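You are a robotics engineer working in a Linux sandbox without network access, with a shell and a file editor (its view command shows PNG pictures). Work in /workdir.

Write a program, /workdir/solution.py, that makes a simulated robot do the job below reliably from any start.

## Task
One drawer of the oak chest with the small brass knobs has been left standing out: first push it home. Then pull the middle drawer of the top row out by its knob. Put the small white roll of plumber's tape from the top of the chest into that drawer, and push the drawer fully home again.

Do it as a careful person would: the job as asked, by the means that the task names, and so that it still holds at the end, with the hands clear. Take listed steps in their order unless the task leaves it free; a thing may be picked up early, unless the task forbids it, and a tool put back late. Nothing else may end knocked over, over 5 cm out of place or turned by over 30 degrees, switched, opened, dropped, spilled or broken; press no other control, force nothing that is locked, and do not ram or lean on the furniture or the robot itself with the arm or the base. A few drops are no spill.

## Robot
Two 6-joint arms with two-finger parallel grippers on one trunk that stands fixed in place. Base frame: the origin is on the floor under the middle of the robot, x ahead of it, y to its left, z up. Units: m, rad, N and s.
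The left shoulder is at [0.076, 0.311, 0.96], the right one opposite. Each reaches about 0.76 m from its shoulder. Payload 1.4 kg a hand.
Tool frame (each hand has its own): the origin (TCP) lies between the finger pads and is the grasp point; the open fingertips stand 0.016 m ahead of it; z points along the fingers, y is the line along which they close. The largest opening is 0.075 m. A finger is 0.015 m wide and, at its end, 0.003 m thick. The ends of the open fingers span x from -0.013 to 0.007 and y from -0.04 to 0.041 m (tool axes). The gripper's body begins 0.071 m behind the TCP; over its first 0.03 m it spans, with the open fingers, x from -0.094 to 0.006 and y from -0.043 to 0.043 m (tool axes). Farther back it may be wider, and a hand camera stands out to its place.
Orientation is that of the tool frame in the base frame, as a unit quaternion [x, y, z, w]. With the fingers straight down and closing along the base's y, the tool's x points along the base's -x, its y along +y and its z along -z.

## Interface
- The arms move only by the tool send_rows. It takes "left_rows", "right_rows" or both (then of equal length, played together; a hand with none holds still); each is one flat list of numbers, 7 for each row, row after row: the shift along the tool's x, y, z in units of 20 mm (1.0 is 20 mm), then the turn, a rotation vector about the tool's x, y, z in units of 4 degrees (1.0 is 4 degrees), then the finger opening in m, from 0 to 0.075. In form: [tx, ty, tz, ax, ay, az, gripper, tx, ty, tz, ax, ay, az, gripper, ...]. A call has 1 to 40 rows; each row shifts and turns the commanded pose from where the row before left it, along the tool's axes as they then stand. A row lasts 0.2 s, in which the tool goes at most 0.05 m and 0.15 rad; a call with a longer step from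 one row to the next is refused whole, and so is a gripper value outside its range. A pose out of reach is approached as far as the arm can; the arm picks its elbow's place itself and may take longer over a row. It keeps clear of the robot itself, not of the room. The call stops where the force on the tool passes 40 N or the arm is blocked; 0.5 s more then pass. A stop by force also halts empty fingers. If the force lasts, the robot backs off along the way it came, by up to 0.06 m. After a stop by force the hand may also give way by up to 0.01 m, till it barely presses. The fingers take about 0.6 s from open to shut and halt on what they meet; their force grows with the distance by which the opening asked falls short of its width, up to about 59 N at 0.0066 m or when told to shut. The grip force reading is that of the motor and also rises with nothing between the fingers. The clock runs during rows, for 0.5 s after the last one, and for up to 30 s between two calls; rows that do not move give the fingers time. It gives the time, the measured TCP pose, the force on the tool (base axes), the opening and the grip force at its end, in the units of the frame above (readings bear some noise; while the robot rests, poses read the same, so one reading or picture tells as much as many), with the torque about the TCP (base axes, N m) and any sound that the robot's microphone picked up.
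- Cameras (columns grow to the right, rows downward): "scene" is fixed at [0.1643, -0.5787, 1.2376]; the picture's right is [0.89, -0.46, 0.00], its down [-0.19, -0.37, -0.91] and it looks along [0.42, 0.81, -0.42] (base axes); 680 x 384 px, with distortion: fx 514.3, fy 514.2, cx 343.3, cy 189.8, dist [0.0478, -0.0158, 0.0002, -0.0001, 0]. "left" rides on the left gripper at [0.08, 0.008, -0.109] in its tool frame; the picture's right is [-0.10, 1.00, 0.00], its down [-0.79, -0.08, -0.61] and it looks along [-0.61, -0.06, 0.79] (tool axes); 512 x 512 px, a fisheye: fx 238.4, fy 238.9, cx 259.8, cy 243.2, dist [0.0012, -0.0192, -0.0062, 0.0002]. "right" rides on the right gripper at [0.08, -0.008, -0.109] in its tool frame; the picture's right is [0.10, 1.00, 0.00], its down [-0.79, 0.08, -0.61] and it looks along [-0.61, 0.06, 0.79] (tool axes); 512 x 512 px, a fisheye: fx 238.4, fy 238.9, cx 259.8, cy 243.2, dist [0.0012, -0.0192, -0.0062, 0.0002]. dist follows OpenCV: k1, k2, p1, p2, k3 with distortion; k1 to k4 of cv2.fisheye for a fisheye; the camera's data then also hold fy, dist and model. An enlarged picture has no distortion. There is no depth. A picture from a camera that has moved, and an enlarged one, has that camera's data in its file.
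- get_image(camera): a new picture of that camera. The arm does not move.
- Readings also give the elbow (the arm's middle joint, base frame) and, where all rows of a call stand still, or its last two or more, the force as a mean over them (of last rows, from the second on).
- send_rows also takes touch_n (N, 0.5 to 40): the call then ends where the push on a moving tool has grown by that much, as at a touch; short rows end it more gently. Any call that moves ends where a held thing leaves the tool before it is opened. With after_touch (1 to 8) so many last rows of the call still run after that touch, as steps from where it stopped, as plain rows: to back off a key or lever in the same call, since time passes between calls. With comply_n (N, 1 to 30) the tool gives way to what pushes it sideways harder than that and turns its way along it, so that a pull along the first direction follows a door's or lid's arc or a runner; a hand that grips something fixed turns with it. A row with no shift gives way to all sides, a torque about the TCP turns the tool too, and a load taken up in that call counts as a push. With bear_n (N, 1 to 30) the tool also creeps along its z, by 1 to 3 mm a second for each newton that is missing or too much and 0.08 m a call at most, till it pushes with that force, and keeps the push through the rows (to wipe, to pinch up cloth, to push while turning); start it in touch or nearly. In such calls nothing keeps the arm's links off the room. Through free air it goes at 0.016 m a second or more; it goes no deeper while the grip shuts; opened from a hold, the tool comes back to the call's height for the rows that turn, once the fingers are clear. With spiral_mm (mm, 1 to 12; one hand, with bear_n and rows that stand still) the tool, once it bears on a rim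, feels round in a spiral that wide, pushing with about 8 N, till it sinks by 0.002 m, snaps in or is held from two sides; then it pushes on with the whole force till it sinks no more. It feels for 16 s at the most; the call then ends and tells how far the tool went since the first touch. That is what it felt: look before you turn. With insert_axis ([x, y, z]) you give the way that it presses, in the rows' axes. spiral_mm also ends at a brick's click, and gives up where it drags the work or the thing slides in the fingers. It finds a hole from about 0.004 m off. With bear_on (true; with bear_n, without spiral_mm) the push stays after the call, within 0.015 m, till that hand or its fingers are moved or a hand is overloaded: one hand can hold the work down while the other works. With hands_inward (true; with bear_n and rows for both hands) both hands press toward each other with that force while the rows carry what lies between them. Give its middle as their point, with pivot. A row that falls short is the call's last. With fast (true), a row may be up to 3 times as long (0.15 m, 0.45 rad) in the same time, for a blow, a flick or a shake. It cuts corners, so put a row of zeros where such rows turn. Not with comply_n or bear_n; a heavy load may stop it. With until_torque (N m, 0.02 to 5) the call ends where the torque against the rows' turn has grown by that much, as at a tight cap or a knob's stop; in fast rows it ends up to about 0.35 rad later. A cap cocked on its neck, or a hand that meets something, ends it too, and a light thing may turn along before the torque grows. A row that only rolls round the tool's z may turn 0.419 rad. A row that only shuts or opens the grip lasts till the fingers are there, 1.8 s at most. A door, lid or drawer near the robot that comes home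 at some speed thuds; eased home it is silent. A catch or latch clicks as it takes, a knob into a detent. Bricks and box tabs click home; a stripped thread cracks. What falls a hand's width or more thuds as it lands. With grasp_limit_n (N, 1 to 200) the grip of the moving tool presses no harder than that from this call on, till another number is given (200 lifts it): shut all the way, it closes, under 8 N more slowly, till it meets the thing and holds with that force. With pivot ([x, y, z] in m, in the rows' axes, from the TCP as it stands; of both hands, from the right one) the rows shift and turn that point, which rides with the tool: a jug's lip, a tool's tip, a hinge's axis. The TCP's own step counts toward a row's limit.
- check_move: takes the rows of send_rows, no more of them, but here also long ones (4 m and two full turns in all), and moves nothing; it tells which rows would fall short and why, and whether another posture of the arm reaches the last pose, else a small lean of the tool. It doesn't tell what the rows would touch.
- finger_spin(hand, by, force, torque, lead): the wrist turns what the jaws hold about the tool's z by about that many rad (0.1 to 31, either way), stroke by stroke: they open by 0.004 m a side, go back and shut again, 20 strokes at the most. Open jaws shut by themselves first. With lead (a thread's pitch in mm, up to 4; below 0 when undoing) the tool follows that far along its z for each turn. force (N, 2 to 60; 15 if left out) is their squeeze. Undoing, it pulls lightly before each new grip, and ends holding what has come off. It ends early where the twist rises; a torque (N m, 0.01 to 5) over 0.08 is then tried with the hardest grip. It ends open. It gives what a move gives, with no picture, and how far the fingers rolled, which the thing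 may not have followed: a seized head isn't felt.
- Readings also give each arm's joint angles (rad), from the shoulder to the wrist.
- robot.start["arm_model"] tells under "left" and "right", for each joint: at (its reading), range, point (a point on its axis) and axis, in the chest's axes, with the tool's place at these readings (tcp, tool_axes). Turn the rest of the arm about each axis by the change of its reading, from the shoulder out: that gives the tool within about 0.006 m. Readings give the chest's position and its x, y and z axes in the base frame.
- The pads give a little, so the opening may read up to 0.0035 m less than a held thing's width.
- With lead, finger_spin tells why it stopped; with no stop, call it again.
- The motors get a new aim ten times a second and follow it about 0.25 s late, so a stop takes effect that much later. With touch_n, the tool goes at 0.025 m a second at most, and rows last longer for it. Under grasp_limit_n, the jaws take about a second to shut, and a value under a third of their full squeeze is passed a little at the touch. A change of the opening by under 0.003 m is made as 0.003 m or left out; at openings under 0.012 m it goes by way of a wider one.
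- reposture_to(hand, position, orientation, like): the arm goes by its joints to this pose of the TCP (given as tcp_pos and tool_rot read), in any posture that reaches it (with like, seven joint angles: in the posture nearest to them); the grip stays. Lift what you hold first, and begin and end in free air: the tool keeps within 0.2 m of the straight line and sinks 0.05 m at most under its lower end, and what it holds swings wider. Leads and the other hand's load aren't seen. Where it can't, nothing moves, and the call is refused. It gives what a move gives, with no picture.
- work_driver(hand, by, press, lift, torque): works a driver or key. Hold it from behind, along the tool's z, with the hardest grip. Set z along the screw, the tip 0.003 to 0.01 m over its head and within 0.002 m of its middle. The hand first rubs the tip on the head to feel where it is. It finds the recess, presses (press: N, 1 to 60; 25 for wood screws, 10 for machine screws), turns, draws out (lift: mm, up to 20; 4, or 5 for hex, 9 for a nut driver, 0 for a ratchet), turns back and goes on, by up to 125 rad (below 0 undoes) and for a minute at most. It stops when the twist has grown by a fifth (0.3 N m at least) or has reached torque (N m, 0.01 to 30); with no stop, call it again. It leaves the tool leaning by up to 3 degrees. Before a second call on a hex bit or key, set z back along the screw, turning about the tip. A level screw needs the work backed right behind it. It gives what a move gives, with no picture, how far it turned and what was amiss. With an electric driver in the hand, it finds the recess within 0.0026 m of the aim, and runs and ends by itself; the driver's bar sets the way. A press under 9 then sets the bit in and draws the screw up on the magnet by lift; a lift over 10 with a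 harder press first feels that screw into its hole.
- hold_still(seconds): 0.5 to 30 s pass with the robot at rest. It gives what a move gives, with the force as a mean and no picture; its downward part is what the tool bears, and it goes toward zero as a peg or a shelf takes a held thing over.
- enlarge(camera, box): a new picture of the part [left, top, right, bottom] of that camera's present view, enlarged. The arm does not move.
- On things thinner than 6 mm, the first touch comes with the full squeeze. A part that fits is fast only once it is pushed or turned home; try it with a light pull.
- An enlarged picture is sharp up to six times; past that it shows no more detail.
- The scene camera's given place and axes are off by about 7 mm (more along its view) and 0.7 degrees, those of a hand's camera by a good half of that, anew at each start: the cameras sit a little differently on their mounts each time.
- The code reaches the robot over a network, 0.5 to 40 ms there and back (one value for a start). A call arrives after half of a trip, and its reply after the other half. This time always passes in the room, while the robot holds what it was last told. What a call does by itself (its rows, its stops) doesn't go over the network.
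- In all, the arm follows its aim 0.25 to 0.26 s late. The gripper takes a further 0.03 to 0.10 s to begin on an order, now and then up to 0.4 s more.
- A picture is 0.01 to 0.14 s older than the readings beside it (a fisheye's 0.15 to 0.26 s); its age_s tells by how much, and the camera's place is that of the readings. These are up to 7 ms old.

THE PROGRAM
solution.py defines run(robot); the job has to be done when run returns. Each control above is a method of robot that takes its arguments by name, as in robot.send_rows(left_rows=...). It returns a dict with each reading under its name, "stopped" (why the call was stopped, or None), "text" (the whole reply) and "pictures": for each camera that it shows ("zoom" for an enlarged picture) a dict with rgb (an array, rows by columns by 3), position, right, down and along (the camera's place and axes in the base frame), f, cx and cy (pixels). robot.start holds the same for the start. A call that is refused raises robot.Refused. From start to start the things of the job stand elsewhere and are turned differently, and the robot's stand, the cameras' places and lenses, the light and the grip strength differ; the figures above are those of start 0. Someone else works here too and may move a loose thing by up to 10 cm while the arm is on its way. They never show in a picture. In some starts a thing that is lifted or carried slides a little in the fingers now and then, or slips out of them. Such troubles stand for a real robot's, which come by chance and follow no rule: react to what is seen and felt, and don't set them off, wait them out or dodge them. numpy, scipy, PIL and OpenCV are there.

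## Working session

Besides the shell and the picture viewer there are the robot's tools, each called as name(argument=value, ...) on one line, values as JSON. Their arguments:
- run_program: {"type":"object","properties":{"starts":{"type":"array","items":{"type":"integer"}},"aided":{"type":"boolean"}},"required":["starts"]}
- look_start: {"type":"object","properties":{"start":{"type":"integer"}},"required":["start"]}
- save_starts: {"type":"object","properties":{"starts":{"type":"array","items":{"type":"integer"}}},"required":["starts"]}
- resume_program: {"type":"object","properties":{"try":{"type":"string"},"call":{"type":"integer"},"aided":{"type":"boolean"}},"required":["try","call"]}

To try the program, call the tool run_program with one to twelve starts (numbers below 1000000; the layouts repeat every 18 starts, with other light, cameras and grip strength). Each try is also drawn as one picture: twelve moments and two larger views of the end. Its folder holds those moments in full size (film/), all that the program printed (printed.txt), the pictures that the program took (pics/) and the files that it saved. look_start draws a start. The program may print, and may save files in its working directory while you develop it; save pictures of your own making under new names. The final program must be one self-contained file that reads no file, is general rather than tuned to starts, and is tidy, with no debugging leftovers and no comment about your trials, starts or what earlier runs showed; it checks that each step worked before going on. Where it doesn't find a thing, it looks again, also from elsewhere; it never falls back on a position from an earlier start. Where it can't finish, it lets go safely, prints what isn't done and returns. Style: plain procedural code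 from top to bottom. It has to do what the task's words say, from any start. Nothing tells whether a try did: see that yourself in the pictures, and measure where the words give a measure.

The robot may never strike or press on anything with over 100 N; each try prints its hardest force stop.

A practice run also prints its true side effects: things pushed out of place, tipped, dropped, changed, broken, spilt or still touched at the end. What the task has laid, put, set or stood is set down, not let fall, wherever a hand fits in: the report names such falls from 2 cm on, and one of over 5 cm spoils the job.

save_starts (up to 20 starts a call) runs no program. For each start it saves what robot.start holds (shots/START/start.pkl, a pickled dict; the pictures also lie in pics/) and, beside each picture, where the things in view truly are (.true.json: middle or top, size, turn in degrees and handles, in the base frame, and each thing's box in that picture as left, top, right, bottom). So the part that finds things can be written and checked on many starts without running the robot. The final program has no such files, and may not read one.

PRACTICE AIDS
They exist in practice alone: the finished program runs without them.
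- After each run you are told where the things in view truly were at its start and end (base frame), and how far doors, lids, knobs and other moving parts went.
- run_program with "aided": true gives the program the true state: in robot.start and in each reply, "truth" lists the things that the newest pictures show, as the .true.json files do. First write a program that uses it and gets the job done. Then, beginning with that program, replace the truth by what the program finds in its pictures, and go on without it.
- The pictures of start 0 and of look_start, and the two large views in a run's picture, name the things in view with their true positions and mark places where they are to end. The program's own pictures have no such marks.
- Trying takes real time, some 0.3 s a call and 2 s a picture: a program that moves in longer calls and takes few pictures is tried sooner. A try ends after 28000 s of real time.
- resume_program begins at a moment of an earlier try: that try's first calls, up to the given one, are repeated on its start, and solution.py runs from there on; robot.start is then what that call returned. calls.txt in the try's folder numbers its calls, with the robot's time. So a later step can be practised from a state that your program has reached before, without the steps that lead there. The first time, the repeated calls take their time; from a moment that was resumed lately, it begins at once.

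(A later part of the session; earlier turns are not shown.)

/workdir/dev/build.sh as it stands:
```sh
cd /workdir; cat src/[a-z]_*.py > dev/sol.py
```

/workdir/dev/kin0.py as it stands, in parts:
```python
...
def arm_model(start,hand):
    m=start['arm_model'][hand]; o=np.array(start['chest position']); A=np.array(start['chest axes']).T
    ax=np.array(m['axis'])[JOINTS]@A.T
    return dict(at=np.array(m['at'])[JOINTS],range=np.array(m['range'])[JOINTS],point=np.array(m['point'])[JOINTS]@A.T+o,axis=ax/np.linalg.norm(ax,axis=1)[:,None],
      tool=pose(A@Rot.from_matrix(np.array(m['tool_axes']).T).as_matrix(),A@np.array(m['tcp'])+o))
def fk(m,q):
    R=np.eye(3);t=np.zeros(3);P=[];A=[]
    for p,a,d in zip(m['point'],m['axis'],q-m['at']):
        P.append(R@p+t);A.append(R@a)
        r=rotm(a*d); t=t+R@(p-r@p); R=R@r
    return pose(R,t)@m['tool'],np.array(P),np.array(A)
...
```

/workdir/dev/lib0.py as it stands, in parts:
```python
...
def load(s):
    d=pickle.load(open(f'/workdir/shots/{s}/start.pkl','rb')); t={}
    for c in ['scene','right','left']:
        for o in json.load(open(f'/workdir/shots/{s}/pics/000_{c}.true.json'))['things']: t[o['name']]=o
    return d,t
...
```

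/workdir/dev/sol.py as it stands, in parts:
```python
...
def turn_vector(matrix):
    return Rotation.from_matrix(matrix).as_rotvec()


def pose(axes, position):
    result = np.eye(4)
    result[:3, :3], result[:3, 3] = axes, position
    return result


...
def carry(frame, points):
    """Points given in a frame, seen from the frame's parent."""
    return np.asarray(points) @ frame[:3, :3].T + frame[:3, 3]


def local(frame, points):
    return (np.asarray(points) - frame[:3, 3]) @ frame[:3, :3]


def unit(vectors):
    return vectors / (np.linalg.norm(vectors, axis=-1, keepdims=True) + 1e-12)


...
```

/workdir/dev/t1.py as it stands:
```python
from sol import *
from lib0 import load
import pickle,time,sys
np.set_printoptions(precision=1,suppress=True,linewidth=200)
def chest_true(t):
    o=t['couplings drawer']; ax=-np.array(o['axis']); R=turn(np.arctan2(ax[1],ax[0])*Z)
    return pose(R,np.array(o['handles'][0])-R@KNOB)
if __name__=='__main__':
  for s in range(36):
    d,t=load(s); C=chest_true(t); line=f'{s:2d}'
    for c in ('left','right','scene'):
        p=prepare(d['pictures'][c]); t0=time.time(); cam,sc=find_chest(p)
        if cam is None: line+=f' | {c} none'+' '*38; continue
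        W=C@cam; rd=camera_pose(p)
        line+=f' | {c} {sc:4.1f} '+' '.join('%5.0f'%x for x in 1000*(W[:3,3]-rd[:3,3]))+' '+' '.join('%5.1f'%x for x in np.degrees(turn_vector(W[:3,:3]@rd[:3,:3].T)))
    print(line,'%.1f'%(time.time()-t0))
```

View /workdir/dev/a.png

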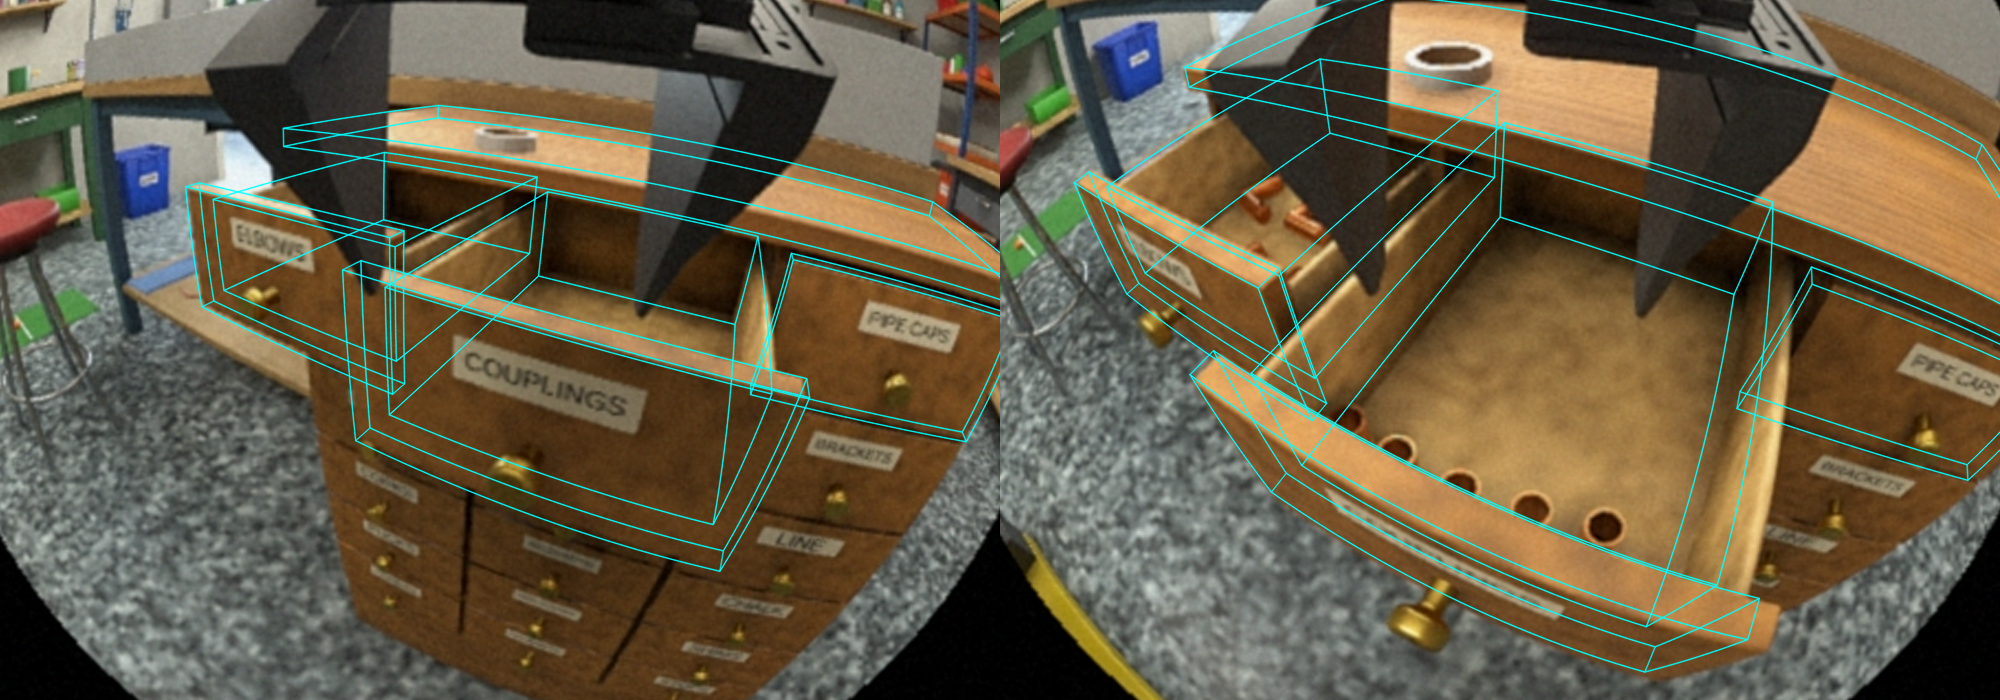

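```bash
cd /workdir/src; cat > a_head.py <<'EOF'
"""Shut the open drawer of the oak chest, then put the roll of tape away in the middle top drawer.

The hands' cameras place each hand against the grid of drawer labels. Every reach is chosen among
many hand poses by how well a model of the arm clears a model of the chest and of the robot.
"""
import itertools

import cv2
import numpy as np
from scipy.ndimage import map_coordinates
from scipy.spatial.transform import Rotation

X, Y, Z = np.eye(3)
HANDS = ("left", "right")
OPEN = 0.075

# The chest's frame: the origin is on the floor under the face of the middle column of drawers,
# x runs into the chest, y to the left as seen from the front, z up.
COLUMN_PITCH, ROW_PITCH = 0.217, 0.11
DRAWERS = [(row, column) for row in range(6) for column in (1, 0, -1)]
MIDDLE = DRAWERS.index((0, 0))
DRAWER_AT = np.array([[0.0, column * COLUMN_PITCH, -row * ROW_PITCH] for row, column in DRAWERS])
LABEL_Z, LABEL_HALF = 0.806, (0.0425, 0.011)
KNOB, KNOB_WIDTH = np.array([-0.024, 0.0, 0.768]), 0.024
TRAVEL = 0.2
FLOOR_Z, TOP_Z = 0.736, 0.86
TOP_FRONT, TOP_BACK, TOP_HALF_WIDTH = 0.007, 0.295, 0.337
TAPE_RADIUS, HOLE_RADIUS, TAPE_HEIGHT = 0.026, 0.019, 0.013

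# Boxes, each as its lowest and highest corner.
FURNITURE = np.array([
    [[0.014, -0.33, 0.0], [0.3, 0.33, 0.725]],                          # the case under the top row
    [[0.014, 0.1, 0.725], [0.3, 0.33, 0.842]],                          # and beside the middle drawer
    [[0.014, -0.33, 0.725], [0.3, -0.1, 0.842]],
    [[TOP_FRONT, -TOP_HALF_WIDTH, 0.835], [0.3, TOP_HALF_WIDTH, TOP_Z]],
    [[TOP_BACK, -2.0, 0.0], [1.0, 2.0, 0.9]],                           # the bench behind it
    [[0.31, -0.45, 0.9], [0.4, 2.0, 1.03]]])                            # and its back board
DRAWER_FRONT = np.array([
    [[0.0, -0.105, 0.725], [0.016, 0.105, 0.832]],
    [[-0.03, -0.012, 0.756], [0.0, 0.012, 0.78]]])                      # the knob
DRAWER_BODY = np.array([
    [[0.014, 0.094, 0.73], [0.26, 0.1, 0.818]],
    [[0.014, -0.1, 0.73], [0.26, -0.094, 0.818]],
    [[0.014, -0.1, 0.73], [0.02, 0.1, 0.818]],
    [[0.02, -0.1, 0.73], [0.06, 0.1, 0.767]]])                          # fittings that the front hides
STAND = np.array([                                                      # the robot's own, in its base frame
    [[-0.1, -0.43, 0.8], [0.168, 0.43, 0.865]],
    [[-0.07, -0.07, 0.0], [0.07, 0.07, 0.8]],
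    [[-0.065, -0.025, 0.86], [-0.015, 0.025, 1.9]]])

ARM_BASE = {"left": np.array([0.06, 0.3, 0.96]), "right": np.array([0.06, -0.3, 0.96])}
SHOULDER_OFFSET, UPPER_ARM, FOREARM, FOREARM_BEND, WRIST_LINK = 0.02, 0.264, 0.2523, 0.24, 0.0736
WRIST_IN_TOOL = np.array([-0.044, 0.0, -0.1665])
FINGERTIP = np.array([0.0, 0.0, 0.016])
EOF
cat > e_plan.py <<'EOF'


# ---------------------------------------------------------------- the arm's model

def grid(*ranges):
    return [values.ravel() for values in np.meshgrid(*ranges, indexing="ij")]


def attitudes(heading, tilt, roll=0.0, lean=0.0):
    """Tool axes (degrees): fingers down, rolled, tilted forward, leant sideways, turned to a heading."""
    angles = np.column_stack(np.broadcast_arrays(heading, lean, -np.asarray(tilt), -np.asarray(roll)))
    return Rotation.from_euler("ZXY", angles[:, :3], degrees=True).as_matrix() \
        @ Rotation.from_euler("z", angles[:, 3:], degrees=True).as_matrix() @ np.diag([-1.0, 1.0, -1.0])


def poses(axes, places, tool_point=(0, 0, 0)):
    """Tool poses with these axes that bring a point of the tool to these places."""
    result = np.tile(np.eye(4), (len(axes), 1, 1))
    result[:, :3, :3], result[:, :3, 3] = axes, places - axes @ np.asarray(tool_point, float)
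    return result


def line(start, end, step=0.01, turn_step=0.05):
    """Evenly spaced poses from one pose to another, without the first."""
    shift, vector = end[:3, 3] - start[:3, 3], turn_vector(start[:3, :3].T @ end[:3, :3])
    count = max(1, int(np.ceil(max(np.linalg.norm(shift) / step, np.linalg.norm(vector) / turn_step) - 1e-6)))
    parts = np.arange(1, count + 1)[:, None] / count
    return poses(start[:3, :3] @ Rotation.from_rotvec(parts * vector).as_matrix(), start[:3, 3] + parts * shift)


def chain(*balls):
    """Balls (x, y, z, radius) strung closely enough to stand for a bar through the given ones."""
    result = [np.array(balls[:1], float)]
    for a, b in zip(np.array(balls[:-1]), np.array(balls[1:])):
        count = int(np.ceil(np.linalg.norm((b - a)[:3]) / max(0.013, min(a[3], b[3]))))
        result.append(np.linspace(a, b, count + 1)[1:])
    return np.vstack(result)


def hand_balls(hand, opening):
    side = 0.008 if hand == "left" else -0.008
    balls = [chain([-0.044, 0, -0.1, 0.03], [-0.044, 0, -0.18, 0.03]),
             chain([-0.01, 0, -0.123, 0.005], [0.068, side, -0.121, 0.005]), [[0.085, side, -0.118, 0.016]]]
    for sign in (1, -1):
        edge = [(-0.086, -0.062, 0.009), (-0.05, -0.04, 0.006), (-0.025, -0.008, 0.003), (-0.006, 0.014, 0.002),
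                (0.005, 0.014, 0.002), (0.002, -0.015, 0.005), (-0.003, -0.052, 0.011), (-0.003, -0.065, 0.011)]
        balls.append(chain(*[[x, sign * (opening / 2 + radius), z, radius] for x, z, radius in edge]))
        balls.append(np.linspace([-0.003, sign * 0.034, -0.079, 0.011], [-0.085, sign * 0.034, -0.079, 0.011], 5))
    return np.vstack(balls + [[[-0.003, 0, -0.077, 0.011], [-0.085, 0, -0.08, 0.012]]])


def arm_posture(hand, tools):
    """For tool poses in the base frame: the joints' least distance from their ends (rad), and the arm's balls."""
    axes, base = tools[:, :3, :3], ARM_BASE[hand]
    wrist = tools[:, :3, 3] + axes @ WRIST_IN_TOOL
    outward = unit((wrist - base) * [1, 1, 0])
    across = np.cross(Z, outward)
    swing = np.sum(axes[:, :, 2] * across, 1)
    link = unit(axes[:, :, 2] - swing[:, None] * across)
    hinge = np.cross(across, link)
    roll = np.arccos(np.clip(np.sum(hinge * axes[:, :, 0], 1), -1, 1))
    shoulder, joint = base + SHOULDER_OFFSET * outward, wrist - WRIST_LINK * link
    ahead, above = np.sum((joint - shoulder) * outward, 1), joint[:, 2] - base[2]
    cosine = (ahead ** 2 + above ** 2 - UPPER_ARM ** 2 - FOREARM ** 2) / (2 * UPPER_ARM * FOREARM)
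    bend = np.arccos(np.clip(cosine, -1, 1))
    lift = np.arctan2(ahead, above) - np.arctan2(FOREARM * np.sin(bend), UPPER_ARM + FOREARM * np.cos(bend))
    pitch = np.pi - np.arctan2(np.sum(link * outward, 1), -link[:, 2]) - lift - bend - FOREARM_BEND
    slack = np.min([np.where(cosine < 1, 0.5 * (bend - 0.2), 0.9 - cosine), 2.8 - bend, 2.05 - lift, 1.2 + lift,
                    1.535 - np.abs(pitch), 1.25 - np.abs(np.arcsin(np.clip(swing, -1, 1))), 2.055 - roll,
                    1.7 - np.abs(np.arctan2(outward[:, 1], outward[:, 0])),
                    5 * (np.sum((wrist - base) * outward, 1) - 0.1)], axis=0)
    elbow = shoulder + UPPER_ARM * (np.sin(lift)[:, None] * outward + np.cos(lift)[:, None] * Z)
    middles = np.concatenate([np.linspace(shoulder, elbow, 7)[2:-1], np.linspace(elbow, joint, 7),
                              [wrist - 0.035 * link, wrist - 0.06 * hinge]])
    return slack, middles.transpose(1, 0, 2)


def box_gaps(points, boxes):
    gaps = np.full(points.shape[:-1], np.inf)
    for low, high in boxes:
        x, y, z = (np.maximum(low[k] - points[..., k], points[..., k] - high[k]) for k in range(3))
        outside = np.sqrt(np.maximum(x, 0) ** 2 + np.maximum(y, 0) ** 2 + np.maximum(z, 0) ** 2)
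        gaps = np.minimum(gaps, outside + np.minimum(np.maximum(np.maximum(x, y), z), 0))
    return gaps


def obstacles(job):
    boxes = [FURNITURE, [[[-0.03, -0.33, 0.0], [0.014, 0.33, 0.6]]] if not job["out"][6:].any() else np.empty((0, 2, 3))]
    for drawer, out in enumerate(job["out"]):
        place = DRAWER_AT[drawer] - out * X
        if drawer < 6 or job["out"][6:].any():
            boxes.append(DRAWER_FRONT + place)
        if out > 0.01:
            boxes.append(DRAWER_BODY + place)
    return np.concatenate(boxes)


def clearance(job, hand, tools, opening, touching=False):
    """For tool poses in the chest's frame: the least gap to anything (m) and the joints' slack (rad).

    With touching, the fingers' ends may come right up to things."""
    chest = job["chest"]
    slack, arm = arm_posture(hand, chest @ tools @ np.linalg.inv(job[hand]["error"]))
    gaps = np.full(len(tools), -1.0)
    valid = slack > -0.1
    balls = hand_balls(hand, opening)
    radii = np.r_[balls[:, 3] - touching * 0.02 * np.clip((balls[:, 2] + 0.035) / 0.05, 0, 1), [0.036] * arm.shape[1]]
    middles = balls[:, :3] @ tools[valid, :3, :3].transpose(0, 2, 1) + tools[valid, None, :3, 3]
    middles = np.concatenate([middles, local(chest, arm[valid])], axis=1)
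    near = np.minimum(box_gaps(middles, obstacles(job)), box_gaps(carry(chest, middles), STAND))
    gaps[valid] = (near - radii).min(1, initial=1.0)
    return gaps, slack
EOF
sh ../dev/build.sh; cd ../dev; cat > t6.py <<'EOF'
from sol import *
from lib0 import load
from t1 import chest_true
import kin0,time
np.set_printoptions(precision=3,suppress=True,linewidth=200)
d,t=load(0); m=kin0.arm_model(d,'right'); rng=np.random.default_rng(0)
for i in range(4):
    q=np.array([0.3,0.8,1.3,0.6,1.57,0])+rng.normal(0,0.5,6); T,P,A=kin0.fk(m,q); s,b=arm_posture('right',T[None]); print(q,s,b[0,4]-P[2],b[0,10]-P[3],unit(b[0,-1]-carry(T,WRIST_IN_TOOL))@A[4])
print(len(hand_balls('left',0.07)))
def mk(s):
    d,t=load(s); C=chest_true(t)
    return dict(chest=C,out=np.zeros(18),left=dict(error=np.eye(4)),right=dict(error=np.eye(4))),local(C,t['thread tape']['centre'])
if __name__=='__main__':
  for s in range(18):
    job,tape=mk(s); line_=f'{s:2d} x={job["chest"][0,3]:.3f} tape {tape[:2]} '
    for h in HANDS:
        sp,ti=grid(np.arange(-60,61,10.),np.arange(40,91,5.)); ax=attitudes(0,ti,0,sp)
        ok=np.ones(len(ax),bool); far=np.zeros(len(ax))-1
        for o in np.arange(0,0.191,0.01):
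            job['out'][1]=o; g,sl=clearance(job,h,poses(ax,KNOB-(o+0.002)*X),OPEN,True); ok&=(g>0.008)&(sl>0.08); far[ok]=o
        i=np.argmax(far-1e-5*np.abs(ti-70)-1e-5*np.abs(sp)); line_+=f'| {h} pull {far[i]:.2f} t{ti[i]:.0f} s{sp[i]:.0f}'
        job['out'][1]=0.15
        he,ti=grid(np.arange(-90,91,5.),np.arange(10,71,2.)); ax=attitudes(he,ti)
        g,sl=clearance(job,h,poses(ax,[*tape[:2],TOP_Z+0.001],[0.007,0,0.016]),OPEN,True)
        ok=(sl>0.03); i=np.argmin(np.where(ok,ti-g,999)); line_+=f' tape t{ti[i]:.0f} h{he[i]:.0f} gap {g[i]:.3f}' if ok.any() else ' tape none'
    print(line_)
EOF
time python3 t6.py
```

```text
[0.363 0.734 1.62  0.652 1.302 0.181] [0.591] [0. 0. 0.] [-0. -0. -0.] -0.9999999333019126
[ 0.952  1.274  0.948 -0.033  1.258  0.021] [0.254] [ 0.  0. -0.] [ 0.  0. -0.] -0.9999999907522643
[-0.863  0.691  0.677  0.234  1.298 -0.158] [0.118] [ 0. -0. -0.] [ 0. -0. -0.] -0.999999999939294
[0.506 1.321 1.236 1.283 1.237 0.176] [0.253] [ 0. -0.  0.] [-0. -0. -0.] -0.9999999541592203
67
 0 x=0.655 tape [0.037 0.01 ] | left pull 0.19 t70 s0 tape t60 h-40 gap 0.021| right pull 0.19 t70 s0 tape t50 h20 gap 0.021
 1 x=0.455 tape [0.103 0.165] | left pull 0.12 t55 s-10 tape t22 h-50 gap 0.021| right pull 0.12 t55 s10 tape t36 h20 gap 0.021
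 2 x=0.605 tape [0.117 0.019] | left pull 0.19 t70 s0 tape t66 h-20 gap 0.014| right pull 0.19 t70 s0 tape t58 h20 gap 0.017
 3 x=0.534 tape [ 0.178 -0.074] | left pull 0.19 t70 s0 tape t46 h0 gap 0.021| right pull 0.09 t50 s60 tape t30 h60 gap 0.021
 4 x=0.605 tape [ 0.116 -0.07 ] | left pull 0.19 t70 s0 tape none| right pull 0.19 t70 s0 tape t52 h0 gap 0.021
 5 x=0.555 tape [0.066 0.157] | left pull 0.19 t60 s0 tape t30 h-25 gap 0.021| right pull 0.19 t60 s0 tape t54 h20 gap 0.021
 6 x=0.555 tape [ 0.211 -0.037] | left pull 0.19 t60 s0 tape none| right pull 0.19 t60 s0 tape t66 h5 gap -0.025
 7 x=0.498 tape [ 0.182 -0.075] | left pull 0.19 t65 s0 tape t44 h-40 gap 0.021| right pull -1.00 t70 s0 tape none
 8 x=0.605 tape [ 0.103 -0.03 ] | left pull 0.19 t70 s0 tape t70 h-25 gap 0.018| right pull 0.19 t70 s0 tape t50 h20 gap 0.021
 9 x=0.555 tape [0.039 0.151] | left pull 0.19 t60 s0 tape t26 h-40 gap 0.021| right pull 0.19 t60 s0 tape t48 h20 gap 0.021
10 x=0.505 tape [ 0.166 -0.078] | left pull 0.17 t55 s-10 tape t68 h-40 gap -0.020| right pull 0.17 t55 s10 tape t40 h0 gap 0.021
11 x=0.655 tape [0.09  0.079] | left pull 0.19 t70 s0 tape t66 h-30 gap 0.021| right pull 0.19 t70 s0 tape none
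12 x=0.605 tape [0.11  0.131] | left pull 0.19 t70 s0 tape t50 h-25 gap 0.021| right pull 0.19 t70 s0 tape none
13 x=0.605 tape [ 0.148 -0.078] | left pull 0.19 t70 s0 tape none| right pull 0.19 t70 s0 tape t58 h10 gap -0.004
14 x=0.605 tape [0.051 0.123] | left pull 0.19 t70 s0 tape t40 h-30 gap 0.021| right pull 0.19 t70 s0 tape t56 h20 gap 0.021
15 x=0.605 tape [0.035 0.1  ] | left pull 0.19 t70 s0 tape t36 h-40 gap 0.021| right pull 0.19 t70 s0 tape t56 h25 gap 0.021
16 x=0.605 tape [0.102 0.132] | left pull 0.19 t70 s0 tape t48 h-30 gap 0.021| right pull 0.19 t70 s0 tape none
17 x=0.555 tape [0.056 0.154] | left pull 0.19 t60 s0 tape t30 h-45 gap 0.021| right pull 0.19 t60 s0 tape t50 h30 gap 0.021
real	0m4.433s
user	0m4.178s
sys	0m0.141s
```

```bash
cd /workdir/src; python3 - <<'EOF'
s=open('e_plan.py').read()
s=s.replace('''    balls = hand_balls(hand, opening)
    radii''','''    balls = np.vstack([hand_balls(hand, opening), tape_balls(job[hand]["load"])])
    radii''')
s=s.replace('''def arm_posture''','''def circle(count):
    angles = np.linspace(0, 2 * np.pi, count, endpoint=False)
    return np.column_stack([np.cos(angles), np.sin(angles), 0 * angles])


def tape_balls(tape):
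    if tape is None:
        return np.empty((0, 4))
    return np.column_stack([carry(tape, HOLE_RADIUS * circle(8)), [0.008] * 8])


def arm_posture''')
open('e_plan.py','w').write(s)
EOF
sh ../dev/build.sh; cd ../dev; cat > t7.py <<'EOF'
from sol import *
from lib0 import load
from t1 import chest_true
import time
def mk(s):
    d,t=load(s); C=chest_true(t)
    return dict(chest=C,out=np.zeros(18),left=dict(error=np.eye(4),load=None),right=dict(error=np.eye(4),load=None)),local(C,t['thread tape']['centre'])
if __name__=='__main__':
 for s,h,out,tg in [(1,'left',0.12,22),(1,'left',0.13,22),(1,'left',0.15,22),(1,'right',0.12,25),(0,'right',0.185,50),(0,'right',0.185,44),(11,'left',0.185,50),(2,'right',0.185,58),(4,'right',0.185,44),(12,'left',0.185,50),(3,'right',0.185,32),(7,'left',0.185,44),(10,'right',0.17,40),(5,'left',0.185,30)]:
    job,tape=mk(s); job['out'][1]=out; t0=time.time()
    G=poses(attitudes([0],tg),[0,0,0.001],[0.007,0,0.016])[0]; ld=np.linalg.inv(G)@pose(np.eye(3),[0,0,TAPE_HEIGHT/2]); job[h]['load']=ld
    he,ti,le,x,y,sl_=grid(np.r_[np.arange(-130,-25,10.),np.arange(30,131,10.)],np.arange(0,51,5.),np.arange(-20,21,10.),[0.1,0.115,0.13],np.arange(-0.05,0.051,0.025),[0,1])
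    ax=attitudes(he,ti,0,le); up=ax@ld[:3,2]; tip=np.arccos(np.clip(up[:,2],-1,1))
    k=tip<np.radians(32); he,ti,le,x,y,ax,tip,sl_=[v[k] for v in (he,ti,le,x,y,ax,tip,sl_)]
    z=FLOOR_Z+TAPE_RADIUS*np.sin(tip)+TAPE_HEIGHT/2*np.cos(tip)
    P=poses(ax,np.c_[x-out,y,z],ld[:3,3]); gap=np.ones(len(P)); slack=np.ones(len(P))
    way=attitudes(he,0,0,le*sl_)[:,:,2]
    for dz in (0,0.03,0.06,0.09,0.13):
        k=(gap>0)&(slack>0.02); Q=P[k].copy(); Q[:,:3,3]-=dz*way[k]
        g,sl=clearance(job,h,Q,0.058); gap[k]=np.minimum(gap[k],g); slack[k]=np.minimum(slack[k],sl)
    o=f'{s} {h} out {out} grasp {tg}:'
    for lim in (6,16,31):
        i=np.argmax(np.where((slack>0.02)&(tip<np.radians(lim)),gap-1e-4*tip,-9)); o+=f' | gap {gap[i]:.3f} sl {slack[i]:.2f} h{he[i]:.0f} t{ti[i]:.0f} l{le[i]:.0f}/{sl_[i]} x{x[i]:.3f} y{y[i]:.3f}'
    print(o,'%.1fs'%(time.time()-t0))
EOF
python3 t7.py
```

```text
1 left out 0.12 grasp 22: | gap -0.016 sl 0.06 h-100 t25 l0/0 x0.100 y-0.025 | gap -0.003 sl 0.21 h-90 t25 l10/0 x0.100 y-0.050 | gap -0.002 sl 0.65 h-80 t45 l20/0 x0.115 y0.000 1.2s
1 left out 0.13 grasp 22: | gap -0.010 sl 0.13 h-100 t25 l0/0 x0.100 y-0.025 | gap -0.001 sl 0.24 h-100 t25 l10/0 x0.100 y-0.050 | gap 0.003 sl 0.45 h-80 t25 l20/1 x0.115 y0.000 1.0s
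1 left out 0.15 grasp 22: | gap 0.003 sl 0.04 h-100 t20 l0/0 x0.100 y0.000 | gap 0.007 sl 0.45 h-80 t30 l10/1 x0.115 y0.000 | gap 0.010 sl 0.66 h-70 t40 l20/1 x0.130 y0.025 1.2s
1 right out 0.12 grasp 25: | gap -0.015 sl 0.19 h130 t30 l0/0 x0.100 y0.025 | gap -0.003 sl 0.80 h90 t25 l-10/0 x0.100 y-0.050 | gap -0.002 sl 0.16 h-60 t45 l20/0 x0.115 y0.025 2.3s
0 right out 0.185 grasp 50: | gap 0.006 sl 0.13 h80 t45 l0/0 x0.115 y0.000 | gap 0.013 sl 0.02 h70 t35 l0/0 x0.115 y0.000 | gap 0.024 sl 0.08 h90 t25 l-10/1 x0.130 y-0.025 0.6s
0 right out 0.185 grasp 44: | gap 0.006 sl 0.15 h50 t40 l0/0 x0.130 y0.050 | gap 0.014 sl 0.17 h90 t35 l-10/1 x0.130 y0.000 | gap 0.025 sl 0.08 h90 t25 l-10/1 x0.130 y-0.025 0.7s
11 left out 0.185 grasp 50: | gap 0.004 sl 0.03 h-70 t45 l0/0 x0.115 y0.000 | gap 0.010 sl 0.05 h-80 t40 l10/1 x0.130 y0.000 | gap 0.017 sl 0.08 h-100 t35 l20/1 x0.130 y0.000 0.3s
2 right out 0.185 grasp 58: | gap -1.000 sl -0.61 h-130 t30 l-10/0 x0.100 y-0.050 | gap 0.010 sl 0.27 h90 t45 l0/0 x0.115 y0.000 | gap 0.022 sl 0.36 h90 t30 l-10/1 x0.130 y0.000 0.7s
4 right out 0.185 grasp 44: | gap 0.008 sl 0.23 h90 t40 l0/0 x0.115 y0.000 | gap 0.017 sl 0.14 h90 t30 l0/0 x0.115 y-0.025 | gap 0.025 sl 0.36 h90 t25 l-10/1 x0.130 y-0.025 1.1s
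12 left out 0.185 grasp 50: | gap 0.007 sl 0.21 h-90 t45 l0/0 x0.115 y0.000 | gap 0.015 sl 0.16 h-80 t35 l0/0 x0.115 y0.000 | gap 0.024 sl 0.26 h-90 t25 l10/1 x0.130 y0.025 0.9s
3 right out 0.185 grasp 32: | gap 0.012 sl 0.20 h90 t35 l0/0 x0.115 y-0.025 | gap 0.012 sl 0.12 h80 t35 l-10/0 x0.130 y-0.025 | gap 0.015 sl 0.10 h100 t35 l-20/0 x0.130 y0.000 0.6s
7 left out 0.185 grasp 44: | gap 0.008 sl 0.62 h-90 t40 l0/0 x0.115 y0.000 | gap 0.017 sl 0.66 h-90 t30 l0/0 x0.115 y0.000 | gap 0.025 sl 0.77 h-90 t25 l10/1 x0.130 y0.025 1.8s
10 right out 0.17 grasp 40: | gap 0.011 sl 0.54 h90 t35 l0/0 x0.115 y-0.025 | gap 0.013 sl 0.56 h100 t30 l-10/0 x0.115 y0.000 | gap 0.019 sl 0.73 h100 t20 l-20/1 x0.130 y-0.025 1.9s
5 left out 0.185 grasp 30: | gap 0.016 sl 0.10 h-90 t25 l0/0 x0.115 y0.025 | gap 0.024 sl 0.28 h-90 t20 l10/1 x0.130 y0.025 | gap 0.025 sl 0.04 h-100 t5 l10/1 x0.130 y0.025 1.5s
```

```bash
cd /workdir && ls && ls src dev runs && cat src/a_head.py src/b_geom.py
```

```text
dev
pics
runs
shots
solution.py
src
start0
dev:
a.png
b.png
build.sh
cams.pkl
det1.py
h.png
kin0.py
lib0.py
sc0.png
sc1.png
sc2.png
sol.py
t1.py
t2.py
t3.py
t4.py
t5.py
t6.py
t7.py

runs:
003_start14
004_start2
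005_start32
006_start27

src:
a_head.py
b_geom.py
c_chest.py
e_plan.py
"""Shut the open drawer of the oak chest, then put the roll of tape away in the middle top drawer.

The hands' cameras place each hand against the grid of drawer labels. Every reach is chosen among
many hand poses by how well a model of the arm clears a model of the chest and of the robot.
"""
import itertools

import cv2
import numpy as np
from scipy.ndimage import map_coordinates
from scipy.spatial.transform import Rotation

X, Y, Z = np.eye(3)
HANDS = ("left", "right")
OPEN = 0.075

# The chest's frame: the origin is on the floor under the face of the middle column of drawers,
# x runs into the chest, y to the left as seen from the front, z up.
COLUMN_PITCH, ROW_PITCH = 0.217, 0.11
DRAWERS = [(row, column) for row in range(6) for column in (1, 0, -1)]
MIDDLE = DRAWERS.index((0, 0))
DRAWER_AT = np.array([[0.0, column * COLUMN_PITCH, -row * ROW_PITCH] for row, column in DRAWERS])
LABEL_Z, LABEL_HALF = 0.806, (0.0425, 0.011)
KNOB, KNOB_WIDTH = np.array([-0.024, 0.0, 0.768]), 0.024
TRAVEL = 0.2
FLOOR_Z, TOP_Z = 0.736, 0.86
TOP_FRONT, TOP_BACK, TOP_HALF_WIDTH = 0.007, 0.295, 0.337
TAPE_RADIUS, HOLE_RADIUS, TAPE_HEIGHT = 0.026, 0.019, 0.013

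# Boxes, each as its lowest and highest corner.
FURNITURE = np.array([
    [[0.014, -0.33, 0.0], [0.3, 0.33, 0.725]],                          # the case under the top row
    [[0.014, 0.1, 0.725], [0.3, 0.33, 0.842]],                          # and beside the middle drawer
    [[0.014, -0.33, 0.725], [0.3, -0.1, 0.842]],
    [[TOP_FRONT, -TOP_HALF_WIDTH, 0.835], [0.3, TOP_HALF_WIDTH, TOP_Z]],
    [[TOP_BACK, -2.0, 0.0], [1.0, 2.0, 0.9]],                           # the bench behind it
    [[0.31, -0.45, 0.9], [0.4, 2.0, 1.03]]])                            # and its back board
DRAWER_FRONT = np.array([
    [[0.0, -0.105, 0.725], [0.016, 0.105, 0.832]],
    [[-0.03, -0.012, 0.756], [0.0, 0.012, 0.78]]])                      # the knob
DRAWER_BODY = np.array([
    [[0.014, 0.094, 0.73], [0.26, 0.1, 0.818]],
    [[0.014, -0.1, 0.73], [0.26, -0.094, 0.818]],
    [[0.014, -0.1, 0.73], [0.02, 0.1, 0.818]],
    [[0.02, -0.1, 0.73], [0.06, 0.1, 0.767]]])                          # fittings that the front hides
STAND = np.array([                                                      # the robot's own, in its base frame
    [[-0.1, -0.43, 0.8], [0.168, 0.43, 0.865]],
    [[-0.07, -0.07, 0.0], [0.07, 0.07, 0.8]],
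    [[-0.065, -0.025, 0.86], [-0.015, 0.025, 1.9]]])

ARM_BASE = {"left": np.array([0.06, 0.3, 0.96]), "right": np.array([0.06, -0.3, 0.96])}
SHOULDER_OFFSET, UPPER_ARM, FOREARM, FOREARM_BEND, WRIST_LINK = 0.02, 0.264, 0.2523, 0.24, 0.0736
WRIST_IN_TOOL = np.array([-0.044, 0.0, -0.1665])
FINGERTIP = np.array([0.0, 0.0, 0.016])


# ---------------------------------------------------------------- geometry and cameras

def turn(vector):
    return cv2.Rodrigues(np.asarray(vector, float))[0]


def turn_vector(matrix):
    return Rotation.from_matrix(matrix).as_rotvec()


def pose(axes, position):
    result = np.eye(4)
    result[:3, :3], result[:3, 3] = axes, position
    return result


def shifted(frame, shift):
    return pose(frame[:3, :3], frame[:3, 3] + shift)


def carry(frame, points):
    """Points given in a frame, seen from the frame's parent."""
    return np.asarray(points) @ frame[:3, :3].T + frame[:3, 3]


def local(frame, points):
    return (np.asarray(points) - frame[:3, 3]) @ frame[:3, :3]


def unit(vectors):
    return vectors / (np.linalg.norm(vectors, axis=-1, keepdims=True) + 1e-12)


def camera_pose(picture):
    axes = np.column_stack([picture["right"], picture["down"], picture["along"]])
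    return pose(Rotation.from_matrix(axes).as_matrix(), picture["position"])


def lens_factor(picture, square):
    """Radial distortion, as a function of the squared angle (fisheye) or squared radius."""
    model, k = picture.get("model"), picture.get("dist")
    if model == "fisheye":
        return 1 + square * (k[0] + square * (k[1] + square * (k[2] + square * k[3])))
    if k is not None:
        square = np.minimum(square, 1.5)
        return 1 + square * (k[0] + square * (k[1] + square * k[4]))
    return np.ones_like(square)


def project(picture, camera, points):
    seen = local(camera, points)
    radius = np.hypot(seen[..., 0], seen[..., 1]) + 1e-12
    angle = np.minimum(np.arctan2(radius, seen[..., 2]), 1.5)
    spread = angle if picture.get("model") == "fisheye" else np.tan(angle)
    scale = spread * lens_factor(picture, spread ** 2) / radius
    focal = np.array([picture["f"], picture.get("fy", picture["f"])])
    return seen[..., :2] * scale[..., None] * focal + [picture["cx"], picture["cy"]]


def rays(picture, pixels):
    """Unit directions of pixels, in the camera's axes."""
    focal = np.array([picture["f"], picture.get("fy", picture["f"])])
    flat = (np.asarray(pixels, float) - [picture["cx"], picture["cy"]]) / focal
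    spread = radius = np.linalg.norm(flat, axis=-1, keepdims=True)
    for _ in range(10):
        spread = radius / lens_factor(picture, np.minimum(spread ** 2, 2.2))
    angle = spread if picture.get("model") == "fisheye" else np.arctan(spread)
    return np.concatenate([unit(flat) * np.sin(angle), np.cos(angle)], axis=-1)


def sample(image, pixels):
    return map_coordinates(image, [pixels[..., 1], pixels[..., 0]], order=1, cval=0.0)


def in_view(picture, pixels, margin=3):
    height, width = picture["rgb"].shape[:2]
    inside = np.all((pixels > margin) & (pixels < [width - 1 - margin, height - 1 - margin]), axis=-1)
    if picture.get("model") == "fisheye":
        inside &= np.linalg.norm(pixels - [picture["cx"], picture["cy"]], axis=-1) < width / 2 - 2 - margin
    return inside


def robust_fit(misfit, prior, count, scale, rounds=4):
    """Gauss-Newton from zero; misfits much over the scale count little, the prior's always count."""
    values = np.zeros(count)
    for _ in range(rounds):
        errors = misfit(values)
        weights = 1 / (scale * np.sqrt(1 + (errors / scale) ** 2))
        here = np.r_[errors * weights, prior(values)]
        slopes = np.column_stack([(np.r_[misfit(values + step) * weights, prior(values + step)] - here) / 1e-5
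                                  for step in 1e-5 * np.eye(count)])
        values = values - np.linalg.lstsq(slopes, here, rcond=None)[0]
    return values


def nudged(frame, values):
    return pose(turn(values[3:6]) @ frame[:3, :3], frame[:3, 3] + values[:3])
```

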